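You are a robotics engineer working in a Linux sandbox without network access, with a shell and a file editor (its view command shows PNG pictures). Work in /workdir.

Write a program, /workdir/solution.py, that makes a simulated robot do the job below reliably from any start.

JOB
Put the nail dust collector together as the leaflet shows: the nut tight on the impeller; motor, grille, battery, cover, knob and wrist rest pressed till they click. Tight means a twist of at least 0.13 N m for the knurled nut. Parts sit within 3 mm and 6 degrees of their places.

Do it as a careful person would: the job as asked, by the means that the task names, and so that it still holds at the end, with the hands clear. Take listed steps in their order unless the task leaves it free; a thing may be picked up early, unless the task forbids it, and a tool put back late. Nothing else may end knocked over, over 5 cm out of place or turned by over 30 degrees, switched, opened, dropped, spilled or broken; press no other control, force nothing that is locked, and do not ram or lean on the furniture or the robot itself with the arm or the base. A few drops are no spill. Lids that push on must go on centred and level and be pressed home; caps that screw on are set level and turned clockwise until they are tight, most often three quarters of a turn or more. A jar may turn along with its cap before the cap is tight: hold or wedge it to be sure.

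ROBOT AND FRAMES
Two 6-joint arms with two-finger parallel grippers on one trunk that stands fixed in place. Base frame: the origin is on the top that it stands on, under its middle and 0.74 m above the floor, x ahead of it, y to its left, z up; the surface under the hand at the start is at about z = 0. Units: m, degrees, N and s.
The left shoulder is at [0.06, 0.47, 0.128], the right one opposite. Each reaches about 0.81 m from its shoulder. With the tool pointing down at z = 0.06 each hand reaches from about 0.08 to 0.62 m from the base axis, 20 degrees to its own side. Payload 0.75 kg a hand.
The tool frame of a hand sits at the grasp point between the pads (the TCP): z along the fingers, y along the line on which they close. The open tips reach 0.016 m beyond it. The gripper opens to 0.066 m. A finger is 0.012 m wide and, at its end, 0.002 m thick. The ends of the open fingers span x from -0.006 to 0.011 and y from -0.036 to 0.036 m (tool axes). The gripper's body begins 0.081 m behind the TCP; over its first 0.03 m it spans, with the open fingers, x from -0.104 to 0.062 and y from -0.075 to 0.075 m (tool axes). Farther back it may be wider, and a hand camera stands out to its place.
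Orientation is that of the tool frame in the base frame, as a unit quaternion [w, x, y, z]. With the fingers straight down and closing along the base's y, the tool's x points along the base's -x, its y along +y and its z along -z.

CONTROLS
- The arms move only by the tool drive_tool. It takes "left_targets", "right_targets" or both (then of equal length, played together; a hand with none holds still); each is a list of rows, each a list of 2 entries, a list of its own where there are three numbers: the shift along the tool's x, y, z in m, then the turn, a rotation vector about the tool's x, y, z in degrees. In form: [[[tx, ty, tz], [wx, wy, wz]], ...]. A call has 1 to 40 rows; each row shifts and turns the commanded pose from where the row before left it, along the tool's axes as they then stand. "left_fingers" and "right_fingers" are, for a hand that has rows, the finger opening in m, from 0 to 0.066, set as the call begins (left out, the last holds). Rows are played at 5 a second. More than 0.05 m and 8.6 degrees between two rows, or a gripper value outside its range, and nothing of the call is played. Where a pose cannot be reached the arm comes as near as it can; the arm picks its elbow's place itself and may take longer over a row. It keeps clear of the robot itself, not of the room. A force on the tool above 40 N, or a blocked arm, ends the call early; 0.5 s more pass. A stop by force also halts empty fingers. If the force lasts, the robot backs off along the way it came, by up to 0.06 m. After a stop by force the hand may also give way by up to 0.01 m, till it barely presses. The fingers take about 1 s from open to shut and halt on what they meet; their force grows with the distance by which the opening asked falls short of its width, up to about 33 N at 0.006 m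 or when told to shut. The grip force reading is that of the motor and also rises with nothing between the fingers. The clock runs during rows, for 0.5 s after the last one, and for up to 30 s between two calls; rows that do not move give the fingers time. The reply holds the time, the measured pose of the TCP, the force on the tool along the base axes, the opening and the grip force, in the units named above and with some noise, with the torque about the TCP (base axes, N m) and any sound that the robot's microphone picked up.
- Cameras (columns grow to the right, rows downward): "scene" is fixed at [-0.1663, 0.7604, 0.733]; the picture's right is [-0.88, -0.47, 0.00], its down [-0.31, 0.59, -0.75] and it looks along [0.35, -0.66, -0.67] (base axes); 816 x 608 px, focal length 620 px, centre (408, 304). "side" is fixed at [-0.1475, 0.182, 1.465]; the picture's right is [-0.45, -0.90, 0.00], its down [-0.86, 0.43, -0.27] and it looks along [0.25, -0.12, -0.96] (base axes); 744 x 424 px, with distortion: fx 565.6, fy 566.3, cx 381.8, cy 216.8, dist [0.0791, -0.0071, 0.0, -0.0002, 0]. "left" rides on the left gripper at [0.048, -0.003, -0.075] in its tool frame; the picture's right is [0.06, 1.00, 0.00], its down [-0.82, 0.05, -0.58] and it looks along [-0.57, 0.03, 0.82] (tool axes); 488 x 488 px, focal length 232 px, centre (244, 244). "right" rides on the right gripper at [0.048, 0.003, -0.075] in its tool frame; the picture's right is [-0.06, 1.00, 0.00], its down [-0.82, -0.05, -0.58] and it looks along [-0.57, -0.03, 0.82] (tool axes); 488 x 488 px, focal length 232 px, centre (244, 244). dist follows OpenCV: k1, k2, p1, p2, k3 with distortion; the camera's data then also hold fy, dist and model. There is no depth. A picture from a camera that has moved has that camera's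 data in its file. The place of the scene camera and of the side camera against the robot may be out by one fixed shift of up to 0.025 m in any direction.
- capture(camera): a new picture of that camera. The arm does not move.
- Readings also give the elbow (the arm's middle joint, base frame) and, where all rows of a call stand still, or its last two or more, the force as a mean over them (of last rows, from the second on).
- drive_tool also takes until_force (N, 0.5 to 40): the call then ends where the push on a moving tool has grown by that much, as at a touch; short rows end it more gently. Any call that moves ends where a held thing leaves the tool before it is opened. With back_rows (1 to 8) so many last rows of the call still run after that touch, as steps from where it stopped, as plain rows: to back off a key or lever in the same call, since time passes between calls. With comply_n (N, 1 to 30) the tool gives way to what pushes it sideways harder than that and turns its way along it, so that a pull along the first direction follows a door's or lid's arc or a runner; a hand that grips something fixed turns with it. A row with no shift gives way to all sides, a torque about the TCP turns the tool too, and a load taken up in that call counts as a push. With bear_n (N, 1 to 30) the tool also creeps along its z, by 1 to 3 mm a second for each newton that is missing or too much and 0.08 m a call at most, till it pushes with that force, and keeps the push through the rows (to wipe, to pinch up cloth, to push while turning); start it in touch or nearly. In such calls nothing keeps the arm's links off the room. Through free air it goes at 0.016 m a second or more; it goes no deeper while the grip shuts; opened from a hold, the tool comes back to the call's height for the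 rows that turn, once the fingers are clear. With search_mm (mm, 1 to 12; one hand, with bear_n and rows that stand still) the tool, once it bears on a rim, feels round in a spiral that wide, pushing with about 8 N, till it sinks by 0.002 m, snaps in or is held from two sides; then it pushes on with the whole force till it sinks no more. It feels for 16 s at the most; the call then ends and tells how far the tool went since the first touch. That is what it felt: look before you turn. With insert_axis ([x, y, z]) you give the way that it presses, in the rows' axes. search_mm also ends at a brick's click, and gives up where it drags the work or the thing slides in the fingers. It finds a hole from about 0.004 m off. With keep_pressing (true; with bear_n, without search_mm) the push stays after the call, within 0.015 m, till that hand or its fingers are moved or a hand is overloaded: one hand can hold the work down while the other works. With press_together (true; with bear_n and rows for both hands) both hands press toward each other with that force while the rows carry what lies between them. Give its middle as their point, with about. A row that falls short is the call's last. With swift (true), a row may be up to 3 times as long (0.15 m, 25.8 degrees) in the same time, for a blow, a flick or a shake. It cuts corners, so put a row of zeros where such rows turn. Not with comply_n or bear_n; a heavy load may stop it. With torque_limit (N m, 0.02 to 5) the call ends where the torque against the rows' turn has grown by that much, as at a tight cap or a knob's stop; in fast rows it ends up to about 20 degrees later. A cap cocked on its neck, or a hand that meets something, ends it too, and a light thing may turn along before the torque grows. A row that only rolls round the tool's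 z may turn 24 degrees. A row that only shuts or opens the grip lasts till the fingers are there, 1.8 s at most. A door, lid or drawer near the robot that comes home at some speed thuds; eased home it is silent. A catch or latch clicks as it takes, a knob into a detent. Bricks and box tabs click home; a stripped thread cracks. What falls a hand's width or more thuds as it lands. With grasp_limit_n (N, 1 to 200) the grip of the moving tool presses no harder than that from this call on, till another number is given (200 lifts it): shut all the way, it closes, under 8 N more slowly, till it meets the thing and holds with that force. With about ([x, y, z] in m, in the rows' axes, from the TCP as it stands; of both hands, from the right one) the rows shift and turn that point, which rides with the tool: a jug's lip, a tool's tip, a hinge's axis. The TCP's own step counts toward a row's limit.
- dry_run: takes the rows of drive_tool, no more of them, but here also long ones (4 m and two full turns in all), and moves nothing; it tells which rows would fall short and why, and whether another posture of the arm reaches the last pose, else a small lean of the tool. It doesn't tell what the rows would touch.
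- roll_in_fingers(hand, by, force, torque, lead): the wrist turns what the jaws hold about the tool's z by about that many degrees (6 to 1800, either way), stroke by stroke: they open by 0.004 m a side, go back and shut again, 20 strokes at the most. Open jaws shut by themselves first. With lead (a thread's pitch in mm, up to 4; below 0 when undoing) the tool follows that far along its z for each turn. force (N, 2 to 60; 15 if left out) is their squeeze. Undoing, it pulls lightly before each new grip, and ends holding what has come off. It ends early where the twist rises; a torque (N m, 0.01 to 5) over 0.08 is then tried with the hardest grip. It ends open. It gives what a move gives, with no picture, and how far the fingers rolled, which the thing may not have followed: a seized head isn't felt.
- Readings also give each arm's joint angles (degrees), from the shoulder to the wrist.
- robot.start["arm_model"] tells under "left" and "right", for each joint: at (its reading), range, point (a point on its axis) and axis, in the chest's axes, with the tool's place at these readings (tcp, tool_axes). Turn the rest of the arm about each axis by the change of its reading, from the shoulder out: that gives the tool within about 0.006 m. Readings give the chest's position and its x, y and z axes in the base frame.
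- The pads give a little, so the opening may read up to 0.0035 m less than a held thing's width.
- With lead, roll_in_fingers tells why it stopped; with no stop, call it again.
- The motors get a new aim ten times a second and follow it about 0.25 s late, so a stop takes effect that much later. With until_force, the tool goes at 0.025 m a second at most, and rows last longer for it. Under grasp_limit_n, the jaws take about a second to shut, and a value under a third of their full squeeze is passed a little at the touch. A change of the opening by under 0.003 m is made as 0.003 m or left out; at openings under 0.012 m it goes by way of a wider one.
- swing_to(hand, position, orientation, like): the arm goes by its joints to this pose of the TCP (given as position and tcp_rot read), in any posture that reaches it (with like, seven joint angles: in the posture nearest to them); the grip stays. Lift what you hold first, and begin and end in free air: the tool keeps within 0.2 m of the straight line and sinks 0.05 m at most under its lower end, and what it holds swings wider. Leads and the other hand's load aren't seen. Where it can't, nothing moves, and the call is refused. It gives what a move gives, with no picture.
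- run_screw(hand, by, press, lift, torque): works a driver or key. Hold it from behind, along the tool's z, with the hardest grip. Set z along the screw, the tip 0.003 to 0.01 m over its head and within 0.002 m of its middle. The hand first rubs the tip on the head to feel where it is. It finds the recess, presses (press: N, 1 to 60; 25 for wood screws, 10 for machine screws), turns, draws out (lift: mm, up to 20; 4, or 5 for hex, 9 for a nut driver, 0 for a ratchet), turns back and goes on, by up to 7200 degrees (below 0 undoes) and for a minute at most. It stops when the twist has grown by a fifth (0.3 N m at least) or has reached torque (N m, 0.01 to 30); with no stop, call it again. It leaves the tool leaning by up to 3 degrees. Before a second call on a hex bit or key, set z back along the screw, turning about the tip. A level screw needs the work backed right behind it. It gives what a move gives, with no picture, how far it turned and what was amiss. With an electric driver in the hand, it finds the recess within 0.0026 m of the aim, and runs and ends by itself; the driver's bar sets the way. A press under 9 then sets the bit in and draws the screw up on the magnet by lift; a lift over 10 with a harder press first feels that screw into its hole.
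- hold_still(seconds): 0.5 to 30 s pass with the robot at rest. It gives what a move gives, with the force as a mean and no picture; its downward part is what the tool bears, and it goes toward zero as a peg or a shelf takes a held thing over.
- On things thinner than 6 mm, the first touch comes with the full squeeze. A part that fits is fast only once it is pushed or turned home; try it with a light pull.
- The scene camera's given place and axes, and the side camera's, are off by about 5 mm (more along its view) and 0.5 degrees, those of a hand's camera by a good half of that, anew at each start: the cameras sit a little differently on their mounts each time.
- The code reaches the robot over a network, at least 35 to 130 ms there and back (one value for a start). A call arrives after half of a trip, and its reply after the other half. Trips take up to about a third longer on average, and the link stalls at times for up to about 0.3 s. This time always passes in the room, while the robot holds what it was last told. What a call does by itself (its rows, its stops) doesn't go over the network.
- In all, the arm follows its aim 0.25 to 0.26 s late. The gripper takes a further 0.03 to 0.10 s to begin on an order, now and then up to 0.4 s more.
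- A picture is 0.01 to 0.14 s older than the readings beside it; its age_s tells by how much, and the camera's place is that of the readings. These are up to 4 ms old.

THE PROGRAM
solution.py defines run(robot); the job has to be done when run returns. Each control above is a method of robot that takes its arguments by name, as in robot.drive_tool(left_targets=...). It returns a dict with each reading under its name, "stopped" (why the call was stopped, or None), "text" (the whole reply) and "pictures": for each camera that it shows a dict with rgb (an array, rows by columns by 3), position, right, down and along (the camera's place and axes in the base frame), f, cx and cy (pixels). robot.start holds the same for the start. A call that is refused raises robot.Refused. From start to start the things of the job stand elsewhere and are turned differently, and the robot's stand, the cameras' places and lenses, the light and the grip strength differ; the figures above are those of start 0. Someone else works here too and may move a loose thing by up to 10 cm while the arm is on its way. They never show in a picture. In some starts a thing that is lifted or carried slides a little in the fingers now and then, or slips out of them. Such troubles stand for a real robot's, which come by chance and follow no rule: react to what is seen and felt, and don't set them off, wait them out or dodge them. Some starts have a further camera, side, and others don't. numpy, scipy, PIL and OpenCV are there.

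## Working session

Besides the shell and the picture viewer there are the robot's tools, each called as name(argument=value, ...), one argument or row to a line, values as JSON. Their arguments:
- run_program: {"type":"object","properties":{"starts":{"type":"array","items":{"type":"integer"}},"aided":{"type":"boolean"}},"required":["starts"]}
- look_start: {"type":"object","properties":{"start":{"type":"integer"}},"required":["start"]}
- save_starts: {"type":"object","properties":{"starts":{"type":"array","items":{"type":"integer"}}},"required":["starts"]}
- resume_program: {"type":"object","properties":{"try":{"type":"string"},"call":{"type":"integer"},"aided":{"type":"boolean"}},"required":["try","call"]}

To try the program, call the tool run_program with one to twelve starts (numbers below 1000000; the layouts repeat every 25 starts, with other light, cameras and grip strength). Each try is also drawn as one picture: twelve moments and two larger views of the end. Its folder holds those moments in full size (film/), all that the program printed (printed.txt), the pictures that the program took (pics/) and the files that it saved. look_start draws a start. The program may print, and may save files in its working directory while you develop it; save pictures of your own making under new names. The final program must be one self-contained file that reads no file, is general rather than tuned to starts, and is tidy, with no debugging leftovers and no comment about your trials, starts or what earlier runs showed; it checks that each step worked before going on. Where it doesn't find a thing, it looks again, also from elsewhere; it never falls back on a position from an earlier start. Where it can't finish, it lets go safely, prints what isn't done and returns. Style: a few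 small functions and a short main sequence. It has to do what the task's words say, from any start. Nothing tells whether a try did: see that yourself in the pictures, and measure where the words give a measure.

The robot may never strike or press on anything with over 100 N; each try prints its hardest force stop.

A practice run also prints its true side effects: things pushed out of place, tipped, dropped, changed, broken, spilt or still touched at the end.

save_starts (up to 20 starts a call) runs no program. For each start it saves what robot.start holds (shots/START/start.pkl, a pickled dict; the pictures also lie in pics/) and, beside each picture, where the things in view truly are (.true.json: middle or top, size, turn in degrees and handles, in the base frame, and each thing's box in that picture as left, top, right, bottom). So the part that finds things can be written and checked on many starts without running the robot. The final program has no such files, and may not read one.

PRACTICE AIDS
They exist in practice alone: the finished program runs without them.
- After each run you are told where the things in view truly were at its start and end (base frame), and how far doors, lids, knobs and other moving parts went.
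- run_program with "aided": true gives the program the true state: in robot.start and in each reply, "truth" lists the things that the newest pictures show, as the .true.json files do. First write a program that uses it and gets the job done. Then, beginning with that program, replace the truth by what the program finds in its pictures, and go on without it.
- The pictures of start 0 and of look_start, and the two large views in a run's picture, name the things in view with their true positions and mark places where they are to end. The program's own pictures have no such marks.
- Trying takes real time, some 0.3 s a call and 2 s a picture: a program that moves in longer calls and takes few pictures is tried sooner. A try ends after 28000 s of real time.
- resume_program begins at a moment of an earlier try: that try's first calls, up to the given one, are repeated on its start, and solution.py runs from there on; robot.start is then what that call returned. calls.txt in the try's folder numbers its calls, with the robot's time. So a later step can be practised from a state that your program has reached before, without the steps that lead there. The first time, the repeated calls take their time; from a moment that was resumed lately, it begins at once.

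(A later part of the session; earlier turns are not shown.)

```bash
cd /workdir; wc -l src/*.py; cat src/a_geo.py src/b_parts.py src/c_arm.py
```

```text
  134 src/a_geo.py
  123 src/b_parts.py
  254 src/c_arm.py
  166 src/d_see.py
  105 src/e_find.py
  179 src/f_bench.py
  127 src/g_plan.py
  145 src/h_work.py
  199 src/i_fit.py
 1432 total
"""Puts the nail dust collector together with two arms and their hand cameras.

Lengths are in mm, poses are 4x4 matrices in the base frame, joint angles are in radians.
"""
import itertools
from collections import namedtuple
from contextlib import suppress
from dataclasses import dataclass, field

import cv2
import numpy as np
from numpy.linalg import inv, norm
from scipy.optimize import least_squares
from scipy.spatial.transform import Rotation

X, Y, Z = np.eye(3)
DEG = np.pi / 180
DOWN = np.diag([-1.0, 1.0, -1.0, 1.0])


# ---------------------------------------------------------------- geometry

def pose(position=(0, 0, 0), rotation=np.eye(3)):
    matrix = np.eye(4)
    matrix[:3, :3], matrix[:3, 3] = rotation, position
    return matrix


def twist(vector):
    """The pose made of a shift and a rotation vector."""
    return pose(vector[:3], cv2.Rodrigues(np.array(vector[3:], float))[0])


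def untwist(matrix):
    return np.r_[matrix[:3, 3], Rotation.from_matrix(matrix[:3, :3]).as_rotvec()]


def turn(axis, degrees):
    return twist(np.r_[0, 0, 0, axis * degrees * DEG])


def at(x=0.0, y=0.0, z=0.0, yaw=0.0):
    return pose((x, y, z)) @ turn(Z, yaw)


def apply(matrix, points):
    return points @ matrix[:3, :3].T + matrix[:3, 3]


def heading(vector):
    return np.arctan2(vector[1], vector[0]) / DEG


def gap(start, goal):
    """The shift and the turn from one pose to another, along the base axes."""
    return np.r_[goal[:3, 3] - start[:3, 3], untwist(goal @ inv(start))[3:]]


def spread(shift, degrees):
    """Six standard deviations from those of the shift and of the turn."""
    return np.r_[np.ones(3) * shift, np.ones(3) * degrees * DEG]


def box(a, b, z0, z1, r=0.0, x=0.0, y=0.0, soft=0.0):
    """An upright prism with the half sides a and b, the corner radius r and rims of the radius soft."""
    return x, y, a, b, r, z0, z1, soft


def disc(r, z0, z1, x=0.0, y=0.0):
    return box(r, r, z0, z1, r, x, y)


def distance(prism, points):
    def corner(u, v, r):
        return np.hypot(np.maximum(u + r, 0), np.maximum(v + r, 0)) + np.minimum(np.maximum(u, v) + r, 0) - r

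    x, y, a, b, r, z0, z1, soft = prism
    side = corner(np.abs(points[..., 0] - x) - a, np.abs(points[..., 1] - y) - b, r)
    return corner(side, np.maximum(z0 - points[..., 2], points[..., 2] - z1), soft)


def line(start, end, count):
    """Edge samples along a line: rows of a point and a direction."""
    start, end = np.array(start, float), np.array(end, float)
    points = start + np.outer((np.arange(count) + 0.5) / count, end - start)
    return np.c_[points, np.tile((end - start) / norm(end - start), (count, 1))]


def rim(prism, z, step):
    """Edge samples round a prism at the height z."""
    x, y, a, b, r = prism[:5]
    corners = np.array([(a - r, b - r, 0), (r - a, b - r, 0), (r - a, r - b, 0), (a - r, r - b, 0)]) + (x, y, z)
    samples = []
    for k, (corner, following) in enumerate(zip(corners, np.roll(corners, -1, 0))):
        count = round(r * np.pi / 2 / step)
        angle = (k + (np.arange(count) + 0.5) / max(count, 1)) * np.pi / 2
        out = np.c_[np.cos(angle), np.sin(angle), 0 * angle]
        samples.append(np.c_[corner + r * out, np.cross(Z, out)])
        out = r * turn(Z, 90 * k + 90)[:3, 0]
        if norm(following - corner) > 1:
            samples.append(line(corner + out, following + out, max(1, int(norm(following - corner) / step))))
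    return np.vstack(samples)


def moved(matrix, samples):
    return np.c_[apply(matrix, samples[:, :3]), samples[:, 3:] @ matrix[:3, :3].T]


class Shape:
    """Prisms less hollows, with the edges and the round walls that show in a picture.

    Each wall is a disc and the frame that it stands in. Blanks are parts of another colour.
    """

    def __init__(self, solids, edges, hollows=(), walls=(), blanks=()):
        self.solids, self.edges, self.hollows, self.walls, self.blanks = solids, np.vstack(edges), hollows, walls, blanks
        self.radius = max(np.hypot(abs(x) + a - r, abs(y) + b - r) + r for x, y, a, b, r, *_ in solids)

    def distance(self, points):
        result = np.min([distance(solid, points) for solid in self.solids], 0)
        for hollow in self.hollows:
            result = np.maximum(result, -distance(hollow, points))
        return result

    def outline(self, eye):
        """The edges and, as seen from the eye, the flanks of the round walls."""
        samples = [self.edges]
        for (x, y, r, _, _, z0, z1, _), frame in self.walls:
            towards = apply(inv(frame), eye)[:2] - (x, y)
            half = np.arccos(min(1, r / norm(towards))) / DEG
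            for angle in heading(towards) + np.array([half, -half]):
                foot = (x, y, 0) + r * turn(Z, angle)[:3, 0]
                samples.append(moved(frame, line(foot + z0 * Z, foot + z1 * Z, int(np.clip((z1 - z0) / 2, 2, 30)))))
        return np.vstack(samples)


# ---------------------------------------------------------------- the kit

WELL, BAY, SHAFT, PEGS = (-20.15, 30.0), (-2.1, -71.2), (-69.0, -71.0), (72.0, 0.0)


def housing_shape():
    body, bay = box(95, 105, 3, 69, 7.5), box(35.7, 19.7, 40, 99, 0, *BAY)
    recess, tray = box(67.2, 67.2, 61, 99, 0, *WELL), box(63.2, 63.2, 45.6, 99, 0, *WELL)
    well, seat = disc(57.8, 11, 99, *WELL), box(16.7, 16.7, 5, 99, 0, *WELL)
    pins = [disc(3, 69, 80, *SHAFT), disc(4, 69, 81, PEGS[0], -60), disc(4, 69, 81, PEGS[0], 60)]
    edges = [rim(body, 69, 7), rim(body, 3, 14), rim(recess, 69, 9), rim(bay, 69, 7),
             rim(well, 45.6, 10), rim(well, 11, 10), rim(seat, 11, 6)]
    edges += [rim(box(3, 3, 0, 0, 0, WELL[0], WELL[1] + y), 5, 6) for y in (-8, 8)]
    return Shape([body, *pins], edges, [recess, tray, well, seat, bay])


def leaflet_shape(lean=153):
    steps = [box(95 - k * lean / 16, 210, 0, 33 * k + 33, 0, 95 + k * lean / 16, 0) for k in range(8)]
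    corners = [(0, -210, 0), (0, 210, 0), (lean, 210, 265), (lean, -210, 265)]
    return Shape(steps, [line(corners[k - 1], corners[k], 25) for k in range(4)])


def motor_shape(a=16, t=6, r=14.5, h=18, s=2.2):
    plate, can, shaft = box(a, a, 0, t), disc(r, t, h), disc(s, h, 40)
    corners = [line((x, y, 0), (x, y, t), 2) for x in (a, -a) for y in (a, -a)]
    return Shape([plate, can, shaft], [rim(plate, 0, 3), rim(plate, t, 3), rim(can, h, 3), rim(shaft, 40, 3), *corners],
                 walls=[(can, at()), (shaft, at())])


def impeller_shape(r=51.65, t=2, hub=11.7, hole=3.25):
    plate, boss = disc(r, 0, t), disc(hub, t, 12)
    return Shape([plate, boss], [rim(plate, t, 5), rim(boss, 12, 2.5), rim(disc(hole, 0, 12), 12, 1.5)])


def nut_shape(top=11.38, r=11.75, hole=3.25):
    return Shape([disc(top, 0, 9)], [rim(disc(top, 0, 9), 9, 2), rim(disc(hole, 0, 9), 9, 1.5), rim(disc(r, 0, 9), 0, 3)])


def filter_shape(a=62.5, t=13, inner=57.35, bar=3.95, r=8.6):
    frame, knob = box(a, a, 0, t), disc(r, t, 26)
    panes = [box((inner - bar) / 2, inner, -1, t + 0.1, 0, side * (inner + bar) / 2) for side in (1, -1)]
    return Shape([frame, knob], [rim(frame, t, 5), rim(frame, 0, 9), rim(knob, 26, 2.5), *(rim(p, t, 7) for p in panes)],
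                 blanks=panes)


def grille_shape(a=66.5, t=5, inner=59.7, r=16.45):
    frame, knob = box(a, a, 0, t), disc(r, t, 17)
    return Shape([frame, knob], [rim(frame, t, 5), rim(frame, 0, 9), rim(box(inner, inner, 0, t), t, 7), rim(knob, 17, 3)])


def block_shape(a, b, h, r):
    body = box(a, b, 0, h, r)
    return Shape([body], [rim(body, h, 3), rim(body, 0, 4)])


def knob_shape(top=11.1, r=11.8, h=14.8):
    return Shape([disc(top, 0, h)], [rim(disc(top, 0, h), h, 2), rim(disc(r, 0, h), 0, 3)], walls=[(disc(r, 1, h - 3), at())])


def rest_shape(a=90, b=19, h=13, r=8):
    """A cushion: all of its edges are rounded, so that only their flanks show."""
    walls = [(disc(r, r - w, w - r, i * (u - r), j * (v - r)), at(z=h) @ frame) for i in (1, -1) for j in (1, -1)
             for u, v, w, frame in ((a, b, h, at()), (h, b, a, turn(Y, 90)), (a, h, b, turn(X, 90)))]
    core = [rim(box(a - r - 1, b - r - 1, 0, 0), z, 8) for z in (1.5, 2 * h - 1.5)]
    return Shape([box(a, b, 0, 2 * h, r, soft=r)], core, walls=walls)


@dataclass
class Lie:
    """One way in which a thing can lie on the table."""
    levels: tuple  # two heights between which its plan stays the same
    period: float  # the turn after which it looks the same, 0 if it is round
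    pose: np.ndarray = field(default_factory=at)


@dataclass
class Thing:
    """Something on the table, with all that is needed to find it, hold it and fit it."""
    name: str
    shape: Shape
    colour: tuple  # ranges of red over green, blue over green and brightness, in logs against the table
    lies: list
    width: float = 0.0  # between the fingers
    grip: float = 0.0  # height of the fingertips over its foot
    seat: np.ndarray = None  # its pose in the housing
    entry: float = 0.0  # how far over its seat it meets its guide
    clicks: bool = True
    round: bool = True  # the fingers may take it from any side
    place: np.ndarray = None  # its pose as last seen


ANY = (-9, 9)
WHITE, METAL = ((0.11, 0.36), (-0.03, 0.2), (-0.9, 9)), ((0.09, 0.36), (-0.01, 0.3), ANY)
GREY, MINT = ((0.06, 0.36), (0.04, 0.3), (-9, 0.1)), ((-0.1, 0.12), (-0.05, 0.16), (0.1, 9))
ORANGE, BRASS = ((0.6, 9), (-9, -0.2), ANY), ((0.1, 0.62), (-9, -0.1), ANY)
BLUE, GREEN, PINK = ((-9, 0.05), (0.22, 9), ANY), ((-9, -0.11), (-9, 0.05), ANY), ((0.38, 9), (-0.05, 0.45), ANY)


def kit():
    on_its_side = Lie((15, 15), 360, at(-12, 0, 16.4) @ turn(Y, 94.4))
    return [
        Thing("housing", housing_shape(), WHITE, [Lie((5, 67), 360)]),
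        Thing("leaflet", leaflet_shape(), WHITE, [Lie((0, 1), 360)]),
        Thing("motor", motor_shape(), METAL, [on_its_side, Lie((2, 8), 90)], 29, 9, at(*WELL, 6), 5),
        Thing("impeller", impeller_shape(), ORANGE, [Lie((0, 3), 0)], 23.4, 4.5, at(*WELL, 24), 22, clicks=False),
        Thing("nut", nut_shape(), BRASS, [Lie((2, 8), 0)], 24, 2, at(*WELL, 36), 10, clicks=False),
        Thing("filter", filter_shape(), BLUE, [Lie((12, 12), 180)], 17.2, 15.5, at(*WELL, 49), 15, clicks=False),
        Thing("grille", grille_shape(), GREY, [Lie((2, 5), 90)], 32.9, 7.5, at(*WELL, 64), 5),
        Thing("battery", block_shape(34.8, 18.6, 42, 1), GREEN, [Lie((4, 40), 180)], 38, 32.5, at(*BAY, 40), 29, round=False),
        Thing("cover", block_shape(38.5, 22.5, 16, 3), MINT, [Lie((15, 15), 180)], 45, 4, at(*BAY, 70), 12, round=False),
        Thing("knob", knob_shape(), METAL, [Lie((3, 14), 0)], 24, 4, at(*SHAFT, 70), 11),
        Thing("rest", rest_shape(), PINK, [Lie((6, 20), 180)], 38, 6, at(*PEGS, 70, 90), 11, round=False),
    ]


def fixture_shape():
    """The robot's own post and the feet of its arms, with the room that it keeps round its shoulders."""
    pole = [disc(22, z, z + 25, -0.33 * (z - 88)) for z in range(100, 500, 25)]
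    feet = [prism for y in (470, -470)
            for prism in (disc(106, 0, 25, 60, y), box(80, 70, 0, 60, 0, -60, y), disc(70, 0, 70, 60, y), disc(92, 70, 170, 60, y))]
    return Shape([disc(50, 0, 60), disc(33, 0, 105), *pole, *feet], [np.zeros((0, 6))])


# ---------------------------------------------------------------- arms

JOINTS = [0, 1, 3, 4, 5, 6]
BAND = np.array([0.28, 0.45, 0.3, 0.15, 0.18, 0.15]) * DEG
STIFFNESS = np.array([1.0, 3.6, 3.8, 0.5, 1.2, 0.17]) * 1000 / DEG
RUN_UP = np.array([0.9, -1.8, -1.6, 1.4, 1.4, 1.4]) * DEG
STILL = [[0, 0, 0], [0, 0, 0]]
OPEN, TIPS = 66.0, 15.5


class Failure(Exception):
    """A step that did not work."""


class GiveUp(Exception):
    """Something that another try would not mend."""


def camera_pose(picture):
    axes = Rotation.from_matrix(np.c_[picture["right"], picture["down"], picture["along"]])
    return pose(np.array(picture["position"]) * 1000, axes.as_matrix())


class Arm:
    """One arm. A joint truly stands at its reading plus an offset, and trails its aim by
    a bias and by the dead band of its friction; both are allowed for in every move."""

    def __init__(self, robot, side):
        self.robot, self.side, self.heard = robot, side, ""
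        model, chest = robot.start["arm_model"][side], np.array(robot.start["chest position"])
        self.q0 = np.radians(model["at"])[JOINTS]
        self.limits = np.radians(model["range"])[JOINTS]
        self.pivots = (np.array(model["point"])[JOINTS] + chest) * 1000
        self.axes = np.array([axis / norm(axis) for axis in np.array(model["axis"])[JOINTS]])
        rotation = Rotation.from_matrix(np.transpose(model["tool_axes"])).as_matrix()
        self.tool0 = pose((model["tcp"] + chest) * 1000, rotation)
        self.clockwise = np.sign(self.tool0[:3, 2] @ self.axes[5])
        self.mount = inv(self.tool0) @ camera_pose(robot.start["pictures"][side])
        self.offset, self.bias = np.zeros(6), np.zeros(6)
        self.hue = self.load = self.grip = None
        self.read(robot.start)
        self.aim = self.q.copy()

    @property
    def tool(self):
        return self.forward(self.q + self.offset)

    def chain(self, q):
        """The tool's pose at these joint angles, and its Jacobian."""
        link, axes, pivots = np.eye(4), [], []
        for axis, pivot, angle in zip(self.axes, self.pivots, q - self.q0):
            axes.append(link[:3, :3] @ axis)
            pivots.append(apply(link, pivot))
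            rotation = cv2.Rodrigues(axis * angle)[0]
            link = link @ pose(pivot - rotation @ pivot, rotation)
        tool = link @ self.tool0
        return tool, np.c_[np.cross(axes, tool[:3, 3] - np.array(pivots)), axes].T

    def forward(self, q):
        return self.chain(q)[0]

    def inverse(self, goal, q):
        """The joint angles near q that put the tool at the goal, or None."""
        for _ in range(30):
            tool, jacobian = self.chain(q)
            error = gap(tool, goal)
            if np.abs(error / spread(0.003, 0.001)).max() < 1:
                return q
            step = np.linalg.solve(jacobian.T @ jacobian + 1e-5 * np.eye(6), jacobian.T @ error)
            q = q + step * min(1, 0.5 / np.abs(step).max())
        return None

    def bearing(self, point):
        return heading(point[:2] - self.pivots[0, :2])

    def posture(self, goal):
        """Joint readings that reach the goal well within the arm's limits, or None."""
        wrist = apply(goal, -200 * Z)
        if not 170 < norm(wrist - self.pivots[1]) < 598:
            return None
        q = np.radians([0.0, 0, 80, 0, 90, 0])
        q[0] = (self.bearing(wrist) - self.bearing(self.forward(q)[:3, 3])) * DEG * self.axes[0, 2]
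        tool, jacobian = self.chain(q)
        q[5] = gap(tool, goal)[3:] @ jacobian[3:, 5]
        q = self.inverse(goal, q)
        if q is None:
            return None
        q = (q - self.offset + np.pi) % (2 * np.pi) - np.pi
        inside = (q > self.limits[:, 0] + 4 * DEG).all() and (q < self.limits[:, 1] - 4 * DEG).all()
        return q if inside and abs(q[3]) < 100 * DEG and q[4] > 12 * DEG else None

    def read(self, reply):
        w, x, y, z = reply[self.side + "_tcp_rot"]
        tool = pose(np.array(reply[self.side + "_position"]) * 1000, Rotation.from_quat([x, y, z, w]).as_matrix())
        angles = np.radians(reply[self.side + "_joint angles"])[JOINTS]
        q = self.inverse(tool, angles)
        self.q = angles if q is None else q
        self.opening = reply[self.side + "_width"] * 1000
        self.squeeze, self.force = reply[self.side + "_grip_force"], reply[self.side + "_ft_force"]
        self.torque = reply[self.side + "_wrist_torque"][2]
        self.heard += reply.get("heard") or ""
        self.reply = reply  #dev

    def drive(self, rows, opening=None, **options):
        """Plays rows and tells whether they ran to their end. Unless they feel for something, they have to."""
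        feeling = bool(options)
        options[self.side + "_targets"] = rows
        if opening is not None:
            options[self.side + "_fingers"] = float(np.clip(opening, 0, OPEN)) / 1000
        reply = self.robot.drive_tool(**options)
        self.read(reply)
        if not reply["stopped"] and "out of reach" not in reply["text"]:
            return True
        self.aim = self.q.copy()
        if feeling:
            return False
        if self.load and "left the tool" in (reply["stopped"] or ""):
            self.lose()
        raise Failure(f"the {self.side} arm was held up")

    def lose(self):
        self.load.place = self.load = None
        raise Failure("it slipped out of the fingers")

    def play(self, aims, rest=1, **options):
        """Leads the commanded pose through these joint aims."""
        poses = [self.forward(aim) for aim in [self.aim, *aims]]
        steps = [untwist(inv(a) @ b) for a, b in zip(poses, poses[1:])]
        rows = [[(step[:3] / 1000).tolist(), (step[3:] / DEG).tolist()] for step in steps] + [STILL] * rest
        self.aim = aims[-1]
        return all(self.drive(rows[k:k + 40], **options) for k in range(0, len(rows), 40))

    def follow(self, path, learn=1.0, **options):
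        """Takes the joints through these readings and learns so much of their bias from it."""
        aims, aim, last, way = [], self.q + self.bias, self.q, np.zeros(6)
        for q in path:
            moving = np.abs(q - last) > 0.01 * DEG
            way = np.where(moving, np.sign(q - last), way)
            aim = np.where(moving, q + self.bias + way * BAND, aim)
            last = np.where(moving, q, last)
            aims.append(aim)
        swept = np.ptp([self.q, *path], axis=0) > 2.5 * BAND
        if not self.play(aims, **options):
            return False
        miss = path[-1] - self.q
        bias = self.bias + learn * miss * (swept | (np.abs(miss) > 2 * BAND))
        self.bias = np.clip(bias, -1.2 * DEG, 1.2 * DEG)
        self.aim = self.aim + self.bias - bias
        return True

    def trace(self, tools, **options):
        """Takes the tool through these poses."""
        q, path = self.q + self.offset, []
        for tool in tools:
            q = self.inverse(tool, q)
            if q is None:
                raise Failure(f"it is out of the {self.side} arm's reach")
            path.append(q - self.offset)
        return self.follow(path, **options)

    def ramp(self, start, end, stride=32):
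        """Joint readings from start to end, one a row, eased in and out."""
        poses = [self.forward(q) for q in np.linspace(start, end, 9)]
        steps = np.array([gap(a, b) for a, b in zip(poses, poses[1:])])
        rows = 8 * max(norm(steps[:, :3], axis=1).max() / stride, norm(steps[:, 3:], axis=1).max() / DEG / 7)
        speed = np.r_[0.3, 0.7, np.ones(int(rows)), 0.6, 0.3, 0.1] if rows > 1 else np.array([0.7, 0.3])
        return [start + share * (end - start) for share in np.cumsum(speed) / speed.sum()]

    def straight(self, goal, stride=12, **options):
        """Moves the tool along a straight line."""
        start, step = self.tool, gap(self.tool, goal)
        speed = np.r_[0.5, np.ones(int(max(norm(step[:3]) / stride, norm(step[3:]) / DEG / 4))), 0.6, 0.35, 0.2, 0.1]
        self.trace([pose(start[:3, 3] + share * step[:3], (twist(share * step) @ start)[:3, :3])
                    for share in np.cumsum(speed) / speed.sum()], **options)

    def levers(self, grip):
        """The Jacobian of the frame at grip in the tool."""
        tool, jacobian = self.chain(self.q + self.offset)
        jacobian[:3] += np.cross(jacobian[3:].T, tool[:3, :3] @ grip[:3, 3]).T
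        return jacobian

    def settle(self, goal, near, grip=np.eye(4), over=0.0):
        """Brings the frame at grip so high over the goal that the shoulder alone would lower it there.

        Gives the number of steps that it took.
        """
        for steps in range(12):
            jacobian = self.levers(grip)
            swing = jacobian[:, 1] / jacobian[2, 1]
            error = gap(self.tool @ grip, goal) + over * swing
            rest = error - error[2] * swing
            if norm(error[:3]) > 12 or norm(error[3:]) > 4 * DEG:
                self.straight(at(z=over) @ goal @ inv(grip))
            elif norm(rest[:2]) > 2 + near or abs(error[2]) > 1.5 + near or norm(rest[3:5]) > (0.6 + near / 2) * DEG:
                self.nudge(np.linalg.solve(jacobian, error))
            elif norm(rest[:2]) > near or abs(rest[5]) > 0.7 * near * DEG:
                step = np.linalg.solve(jacobian[[0, 1, 5], 3:], rest[[0, 1, 5]])
                self.shake(np.r_[0, 0, 0, step * (np.abs(step) > 0.17 * near * DEG)])
            else:
                break
        return steps

    def shake(self, step):
        """A finer step still: the joints swing to and fro and come to rest in the middle of their dead band."""
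        goal, moving = self.q + step, step != 0
        self.play([goal + self.bias + swing * DEG * moving for swing in (1.3, -1.1, 0.9, -0.7, 0.5, -0.3, 0)])
        self.bias = self.bias + 0.4 * moving * (goal - self.q)

    def dip(self, depth):
        """Lowers the tool by the shoulder alone, so that no other joint slips."""
        step = np.eye(6)[1] * depth / -self.levers(np.eye(4))[2, 1]
        self.follow([self.q + share * step for share in (0.3, 0.6, 0.85, 1)], 0)

    def nudge(self, step):
        """A step so small that the joints would stick: they take a run-up from above."""
        self.follow([self.q + step + share * RUN_UP * (step != 0) for share in (1, 0.75, 0.5, 0.3, 0.15, 0.05, 0)], 0.6)

    def sink_to(self, height):
        """Shifts the shoulder's aim on till the fingertips are at this height."""
        for _ in range(4):
            miss = apply(self.tool, TIPS * Z)[2] - height
            if abs(miss) > 1.2 and self.force[2] < 8:
                step = np.eye(6)[1] * miss / -self.levers(at(z=TIPS))[2, 1]
                self.play([self.aim + step / 2, self.aim + step])

    def push(self, force):
        """Pushes straight down: each aim leads its joint by that joint's share of the load."""
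        loaded = self.q + self.bias - force * self.levers(at(z=TIPS))[2] / STIFFNESS
        self.play(np.linspace(self.aim, loaded, 4)[1:], rest=2)

    def feel_round(self, force):
        """Bears down and searches for a way in; a stop on force then takes the push off."""
        way = self.tool[:3, :3].T @ (at(yaw=self.bearing(self.tool[:3, 3])) @ turn(Y, 10))[:3, :3] @ -Z
        if self.drive([STILL] * 15, bear_n=force, insert_axis=way.tolist(), search_mm=2.5):
            self.drive([[(way * 0.004).tolist(), [0, 0, 0]]] * 10, until_force=0.5)

    def roll(self, degrees, stride=22, **options):
        """Rolls the hand alone, clockwise."""
        rows = int(abs(degrees) / stride) + 1
        self.aim = self.aim + np.eye(6)[5] * self.clockwise * degrees * DEG
        return self.drive([[[0, 0, 0], [0, 0, degrees / rows]]] * rows, **options)

    def roll_to(self, degrees, *stride, **options):
        return self.roll(degrees - self.clockwise * self.q[5] / DEG, *stride, **options)

    def fingers(self, opening):
        self.drive([STILL] * 6, opening)

    def look(self):
        reply = self.robot.capture(camera=self.side)
        self.heard += reply.get("heard") or ""
        return View(self, reply["pictures"][self.side])
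```

```bash
cd /workdir; cat src/d_see.py src/e_find.py
```

```text
# ---------------------------------------------------------------- seeing

FINGER = np.array([(16.9, 21.9, -28.5), (8.75, 0.07, 15.5), (-1.6, 0, 15.5), (-26.3, 6.9, -52.5)])
STEPS = np.r_[1:10, 10:40:2, 40:140:3]


def sample(image, pixels, blend=cv2.INTER_LINEAR):
    pixels = np.asarray(pixels, np.float32)
    return cv2.remap(image, pixels[..., 0], pixels[..., 1], blend)


class View:
    """A picture of a hand camera with the posture that it was taken in."""

    def __init__(self, arm, picture):
        self.arm, self.q, self.opening = arm, arm.q.copy(), arm.opening
        self.focal, self.centre = picture["f"], np.array([picture["cx"], picture["cy"]]) - 0.5
        self.rgb = picture["rgb"].astype(np.float32)
        self.soft = cv2.GaussianBlur(self.rgb, (0, 0), 0.7)
        self.light = cv2.GaussianBlur((self.rgb / 255) ** 2.2, (0, 0), 0.7)
        red, green, blue = cv2.split(np.log(self.soft + 6))
        self.tint = np.dstack([red - green, blue - green, green])
        rows, columns = np.indices(red.shape)
        rays = np.dstack([columns - self.centre[0], rows - self.centre[1], 0 * red + self.focal])
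        self.rays = np.float32(rays / norm(rays, axis=2, keepdims=True))
        self.free = self.mask()

    @property
    def tool(self):
        return self.arm.forward(self.q + self.arm.offset)

    @property
    def camera(self):
        return self.tool @ self.arm.mount

    def project(self, points):
        """Pixels of points that are given in the camera's frame."""
        return points[..., :2] / np.maximum(points[..., 2:], 1) * self.focal + self.centre

    def mask(self):
        """1 where the picture is clear of its border and of the fingers."""
        free = np.zeros(self.rgb.shape[:2], np.uint8)
        free[3:-12, 3:-3] = 1
        for side in (1, -1):
            corners = (FINGER + Y * self.opening / 2) * (1, side, 1)
            back, top, tip, inner = self.project(apply(inv(self.arm.mount), corners))
            knee = top + (back - top) * min(1, (15 + self.opening ** 2 / 60) / (back - top)[1])
            foot = tip + 2 * (inner - tip)
            corners = np.int32([knee, top, tip, foot, foot + (side * 600, 0), knee + (side * 600, 0)])
            cv2.fillPoly(free, [corners], 0)
            cv2.polylines(free, [corners], True, 0, 7)
        return free.astype(np.float32)

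    def normals(self, samples):
        pixels = self.project(samples[:, :3])
        along = self.project(samples[:, :3] + 0.1 * samples[:, 3:]) - pixels
        along /= norm(along, axis=1, keepdims=True) + 1e-9
        return pixels, along[:, ::-1] * (1, -1)

    def profile(self, image, pixels, normals, steps, blend=cv2.INTER_LINEAR):
        """The change of colour across edges, at these steps along their normals."""
        spots = pixels[:, None] + normals[:, None] * steps[..., None]
        along = normals[:, None, ::-1] * (-1.5, 1.5)
        values = sum(sample(image, spots + k * along, blend) for k in (-1, 0, 1)) / 3
        return values[:, 2:] - values[:, :-2]

    def edges(self, samples, reach, faint):
        """For edge samples in the camera's frame: the edges found, their normals and weights."""
        pixels, normals = self.normals(samples)
        steps = np.arange(-reach - 1, reach + 1.1, 0.5)
        change = norm(self.profile(self.soft, pixels, normals, steps[None]), axis=2) / np.sqrt(3)
        peaks = change[:, 1:-1] * (change[:, 1:-1] >= np.maximum(np.maximum(change[:, 2:], change[:, :-2]), faint))
        best = (np.sqrt(peaks) * np.exp(-1.4 * (steps[2:-2] / reach) ** 2)).argmax(1)
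        strength, offset = peaks[np.arange(len(peaks)), best], steps[2:-2][best]
        for _ in range(2):
            slope = self.profile(self.light, pixels, normals, offset[:, None] + np.arange(-2, 3), cv2.INTER_CUBIC)
            a, b, c = (slope * slope[:, 1:2]).sum(2).T
            offset = offset + np.clip(0.5 * (a - c) / np.minimum(a - 2 * b + c, -1e-9), -0.7, 0.7)
        return pixels + normals * offset[:, None], normals, np.minimum(strength, 12) / 12

    def grain(self, blur):
        """A map of the direction of the edges, as the cosine and sine of twice its angle."""
        u, v = (cv2.Sobel(self.soft, cv2.CV_32F, *order, scale=1 / 8) for order in ((1, 0), (0, 1)))
        uu, vv, uv = (u * u).mean(2), (v * v).mean(2), (u * v).mean(2)
        weight = self.free / np.sqrt((uu + vv + 4) * (uu + vv + 60))
        return cv2.GaussianBlur(np.dstack([(uu - vv) * weight, 2 * uv * weight]), (0, 0), blur)

    def visible(self, shape, place, others=()):
        """The edge samples of a shape that neither it, the others nor the fingers hide."""
        camera = self.camera
        samples = shape.outline(apply(inv(place), camera[:3, 3]))
        samples = samples[sample(self.free, self.project(apply(inv(camera) @ place, samples[None, :, :3])))[0] > 0.9]
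        if not len(samples):
            return samples
        points = apply(place, samples[:, :3])
        rays = camera[:3, 3] - points
        trail = points[:, None] + (rays / norm(rays, axis=1, keepdims=True))[:, None] * STEPS[:, None]
        seen = shape.distance(apply(inv(place), trail)).min(1) > -0.1
        for other, other_place in others:
            if other.distance(apply(inv(other_place), trail[::8, ::4])).min() < 30:
                seen &= other.distance(apply(inv(other_place), trail[:, 3:])).min(1) > 1.2
        return samples[seen]


def refine(view, samples, frame, slack, x, reaches, faint=2.0):
    """Draws edge samples, given in a frame, onto the picture's edges by a twist x of that frame.

    Gives the twist and the share of the samples that came to lie on an edge.
    """
    to_camera = inv(view.camera) @ frame
    for reach in reaches:
        found, normals, weight = view.edges(moved(to_camera @ twist(x), samples), reach, faint)
        noise = 0.3 + 0.15 * reach ** 1.3
        for _ in range(4):
            local = apply(twist(x), samples[:, :3])
            points = apply(to_camera, local)
            miss = ((view.project(points) - found) * normals).sum(1)
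            depth = np.maximum(points[:, 2:], 1)
            pull = np.c_[normals, -(normals * points[:, :2]).sum(1) / depth[:, 0]] * view.focal / depth
            pull = pull @ to_camera[:3, :3]
            jacobian = np.c_[pull, np.cross(local - x[:3], pull)]
            weighted = jacobian.T * weight / (noise ** 2 + (2 * miss) ** 2)
            x = x - np.linalg.solve(weighted @ jacobian + np.diag(slack ** -2), weighted @ miss + x / slack ** 2)
    return x, np.mean(np.sqrt(weight) * np.exp(-(miss / 0.9) ** 2))


def guesses(view, samples, frame, slack, count):
    """The few distinct twists within the slack that put most samples on edges."""
    to_camera = inv(view.camera) @ frame
    twists = np.random.default_rng(0).uniform(-2, 2, (2000, 6)) * slack
    turned = Rotation.from_rotvec(twists[:, 3:]).as_matrix() @ samples[:, :3].T
    pixels = view.project(apply(to_camera, turned.transpose(0, 2, 1) + twists[:, None, :3]))
    u, v = view.normals(moved(to_camera, samples))[1].T
    score = (sample(view.grain(1.5), pixels) * np.c_[u * u - v * v, 2 * u * v]).sum((1, 2))
    for _ in range(count):
        best = score.argmax()
        yield twists[best]
        score[norm(pixels - pixels[best], axis=2).mean(1) < 3] = -np.inf


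def fit(view, shape, frame, slack, body=np.eye(4), others=(), enough=0.25):
    """Fits a shape that lies near frame @ body; the slack is along the frame's axes.

    Gives its pose and how well it matches, from 0 to 1; less if not enough of its edges show.
    """
    samples = moved(body, view.visible(shape, frame @ body, others))
    if len(samples) < 12:
        return frame @ body, 0.0
    starts = [np.zeros(6), *guesses(view, samples, frame, slack, 4)]
    x = max((refine(view, samples, frame, slack, x, (6, 4, 3, 2)) for x in starts), key=lambda r: r[1])[0]
    samples = moved(body, view.visible(shape, frame @ twist(x) @ body, others))
    if len(samples) < 12:
        return frame @ body, 0.0
    x, match = refine(view, samples, frame, slack, x, (3, 2, 2))
    return frame @ twist(x) @ body, match * min(1, len(samples) / len(shape.edges) / enough)


def fit_mount(view):
    """Finds where the camera truly sits on the hand, from the open fingers in its picture."""
    half = np.vstack([line(*FINGER[:2], 20)[5:-1], line(*FINGER[1:3], 7)[2:-2], line(*FINGER[2:], 20)[1:-4]])
    half[:, 1] += view.opening / 2
    samples = moved(inv(view.arm.mount), np.r_[half, half * (1, -1, 1, 1, -1, 1)])
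    x, match = refine(view, samples, view.camera, spread(3, 0.3), np.zeros(6), (22, 16, 10, 6, 4, 3, 2), faint=6)
    return view.arm.mount @ inv(twist(x)), match


# ---------------------------------------------------------------- finding

CELL = 2.0
TABLE = ((260, 0), (440, 680))
Found = namedtuple("Found", "place match sure")


def trust(view):
    """How much each pixel tells about the table: most when it is near and straight below."""
    camera = np.float32(view.camera)
    steep = np.maximum(-cv2.transform(view.rays, camera[2:3, :3]) - 0.4, 0)
    return view.free * (steep * 300 / camera[2, 3]) ** 2


def from_above(view, image, z, area):
    """The image laid onto a level plane; rows run along x and columns along y."""
    (x, y), (a, b) = area
    to_camera = inv(view.camera) @ at(x - a, y - b, z)
    lens = np.c_[np.eye(3)[:, :2] * view.focal, (*view.centre, 1)]
    warp = lens @ (to_camera[:3, [1, 0, 3]] * (CELL, CELL, 1))
    return cv2.warpPerspective(image, warp, (int(2 * b / CELL), int(2 * a / CELL)),
                               flags=cv2.WARP_INVERSE_MAP | cv2.INTER_LINEAR)


def table_hue(views):
    """The table's colour in these pictures of one camera: the commonest there."""
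    hues = np.vstack([view.tint[trust(view) > 0.05][::7, :2] for view in views])
    hue = np.percentile(hues, 35, axis=0)
    for _ in range(10):
        hue = hues[norm(hues - hue, axis=1) < 0.06].mean(0)
    return hue


def likeness(view, colour):
    """From 0 to 1, how well each pixel fits the colour."""
    some = view.tint[::4, ::4][view.free[::4, ::4] > 0]
    table = norm(some[:, :2] - view.arm.hue, axis=1) < 0.06
    zero = (*view.arm.hue, np.median(some[table if table.sum() > 20 else ..., 2]))
    result = 1
    for channel, origin, (low, high), blur in zip(cv2.split(view.tint), zero, colour, (0.08, 0.08, 0.8)):
        channel = channel - np.float32(origin)
        result = result * np.clip(0.5 + np.minimum(channel - low, high - channel) / blur, 0, 1)
    return result


def stencils(thing, lie, yaw):
    """The thing's plan and a ring round it, each with a sum of 1."""
    half = int(thing.shape.radius / CELL) + 12
    steps = np.arange(-half, half + 1) * CELL
    points = np.dstack(np.meshgrid(steps, steps, np.mean(lie.levels), indexing="ij"))
    points = apply(inv(at(yaw=yaw) @ lie.pose), points)
    outer = np.min([distance(solid, points) for solid in thing.shape.solids], 0)
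    plan = np.all([outer < 0] + [distance(blank, points) > 0 for blank in thing.shape.blanks], 0)
    ring = (outer > 1.5) & (outer < 10)
    return np.float32(plan / plan.sum()), np.float32(ring / ring.sum())


def candidates(views, thing, lie, area, others, height=0):
    """Places in the area where the thing's colour fills its plan, the best first, with their scores."""
    seen = weight = 0
    for view in views:
        image = np.dstack([likeness(view, thing.colour), trust(view)])
        low, high = (from_above(view, image, height + z, area) for z in lie.levels)
        like, trusted = cv2.split(np.minimum(low, high))
        seen, weight = seen + like * trusted, weight + trusted
    maps = np.dstack([seen, weight]) / (weight[..., None] + 0.01)
    yaws = np.arange(0, max(lie.period, 1), 10)
    score = []
    for yaw in yaws:
        plan, ring = (cv2.filter2D(maps, -1, stencil, borderType=cv2.BORDER_CONSTANT)
                      for stencil in stencils(thing, lie, yaw))
        score.append(plan[..., 0] / (plan[..., 1] * 0.7 + 0.3) - (ring[..., 0] + 0.02) / (ring[..., 1] + 0.02))
    score = np.array(score)
    points = np.dstack([*np.indices(weight.shape), 0 * weight]) * CELL + np.r_[np.subtract(*area), height + 7]
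    for shape, place in others:
        score[:, shape.distance(apply(inv(place), points)) < 6] = 0
    while score.max() > 0.12:
        k, *cell = np.unravel_index(score.argmax(), score.shape)
        spot = points[*cell]
        yield at(*spot[:2], height, yaws[k]), score[k, *cell]
        alike = np.abs((yaws - yaws[k] + lie.period / 2) % max(lie.period, 1) - lie.period / 2) < 35
        score[alike[:, None, None] & (norm(points - spot, axis=2) < 10 + thing.shape.radius / 2)] = 0


def best_view(views, shape, place, others):
    """The view that shows most of the shape from near and from above."""
    def worth(view):
        ray = view.camera[:3, 3] - place[:3, 3]
        return len(view.visible(shape, place, others)) * (ray[2] / norm(ray)) ** 2 / norm(ray)
    return max(sorted(views, key=lambda view: norm(view.camera[:2, 3] - place[:2, 3]))[:10], key=worth)


def locate(views, thing, area, others, heights=(0,)):
    """Finds the thing, lying at one of these heights, by its colour and then by its edges."""
    best = Found(None, 0.0, 0.0)
    for lie, height in itertools.product(thing.lies, heights):
        slack = spread((4, 4, 4), (5, 5, 5)) if height else spread((4, 4, 2), (0.5, 0.5, 5))
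        for frame, score in itertools.islice(candidates(views, thing, lie, area, others, height), 2 if height else 6):
            if score * 0.8 > best.sure:
                view = best_view(views, thing.shape, frame @ lie.pose, others)
                place, match = fit(view, thing.shape, frame, slack, lie.pose, others)
                best = max(best, Found(place, match, score * match ** 2), key=lambda found: found.sure)
    return best
```

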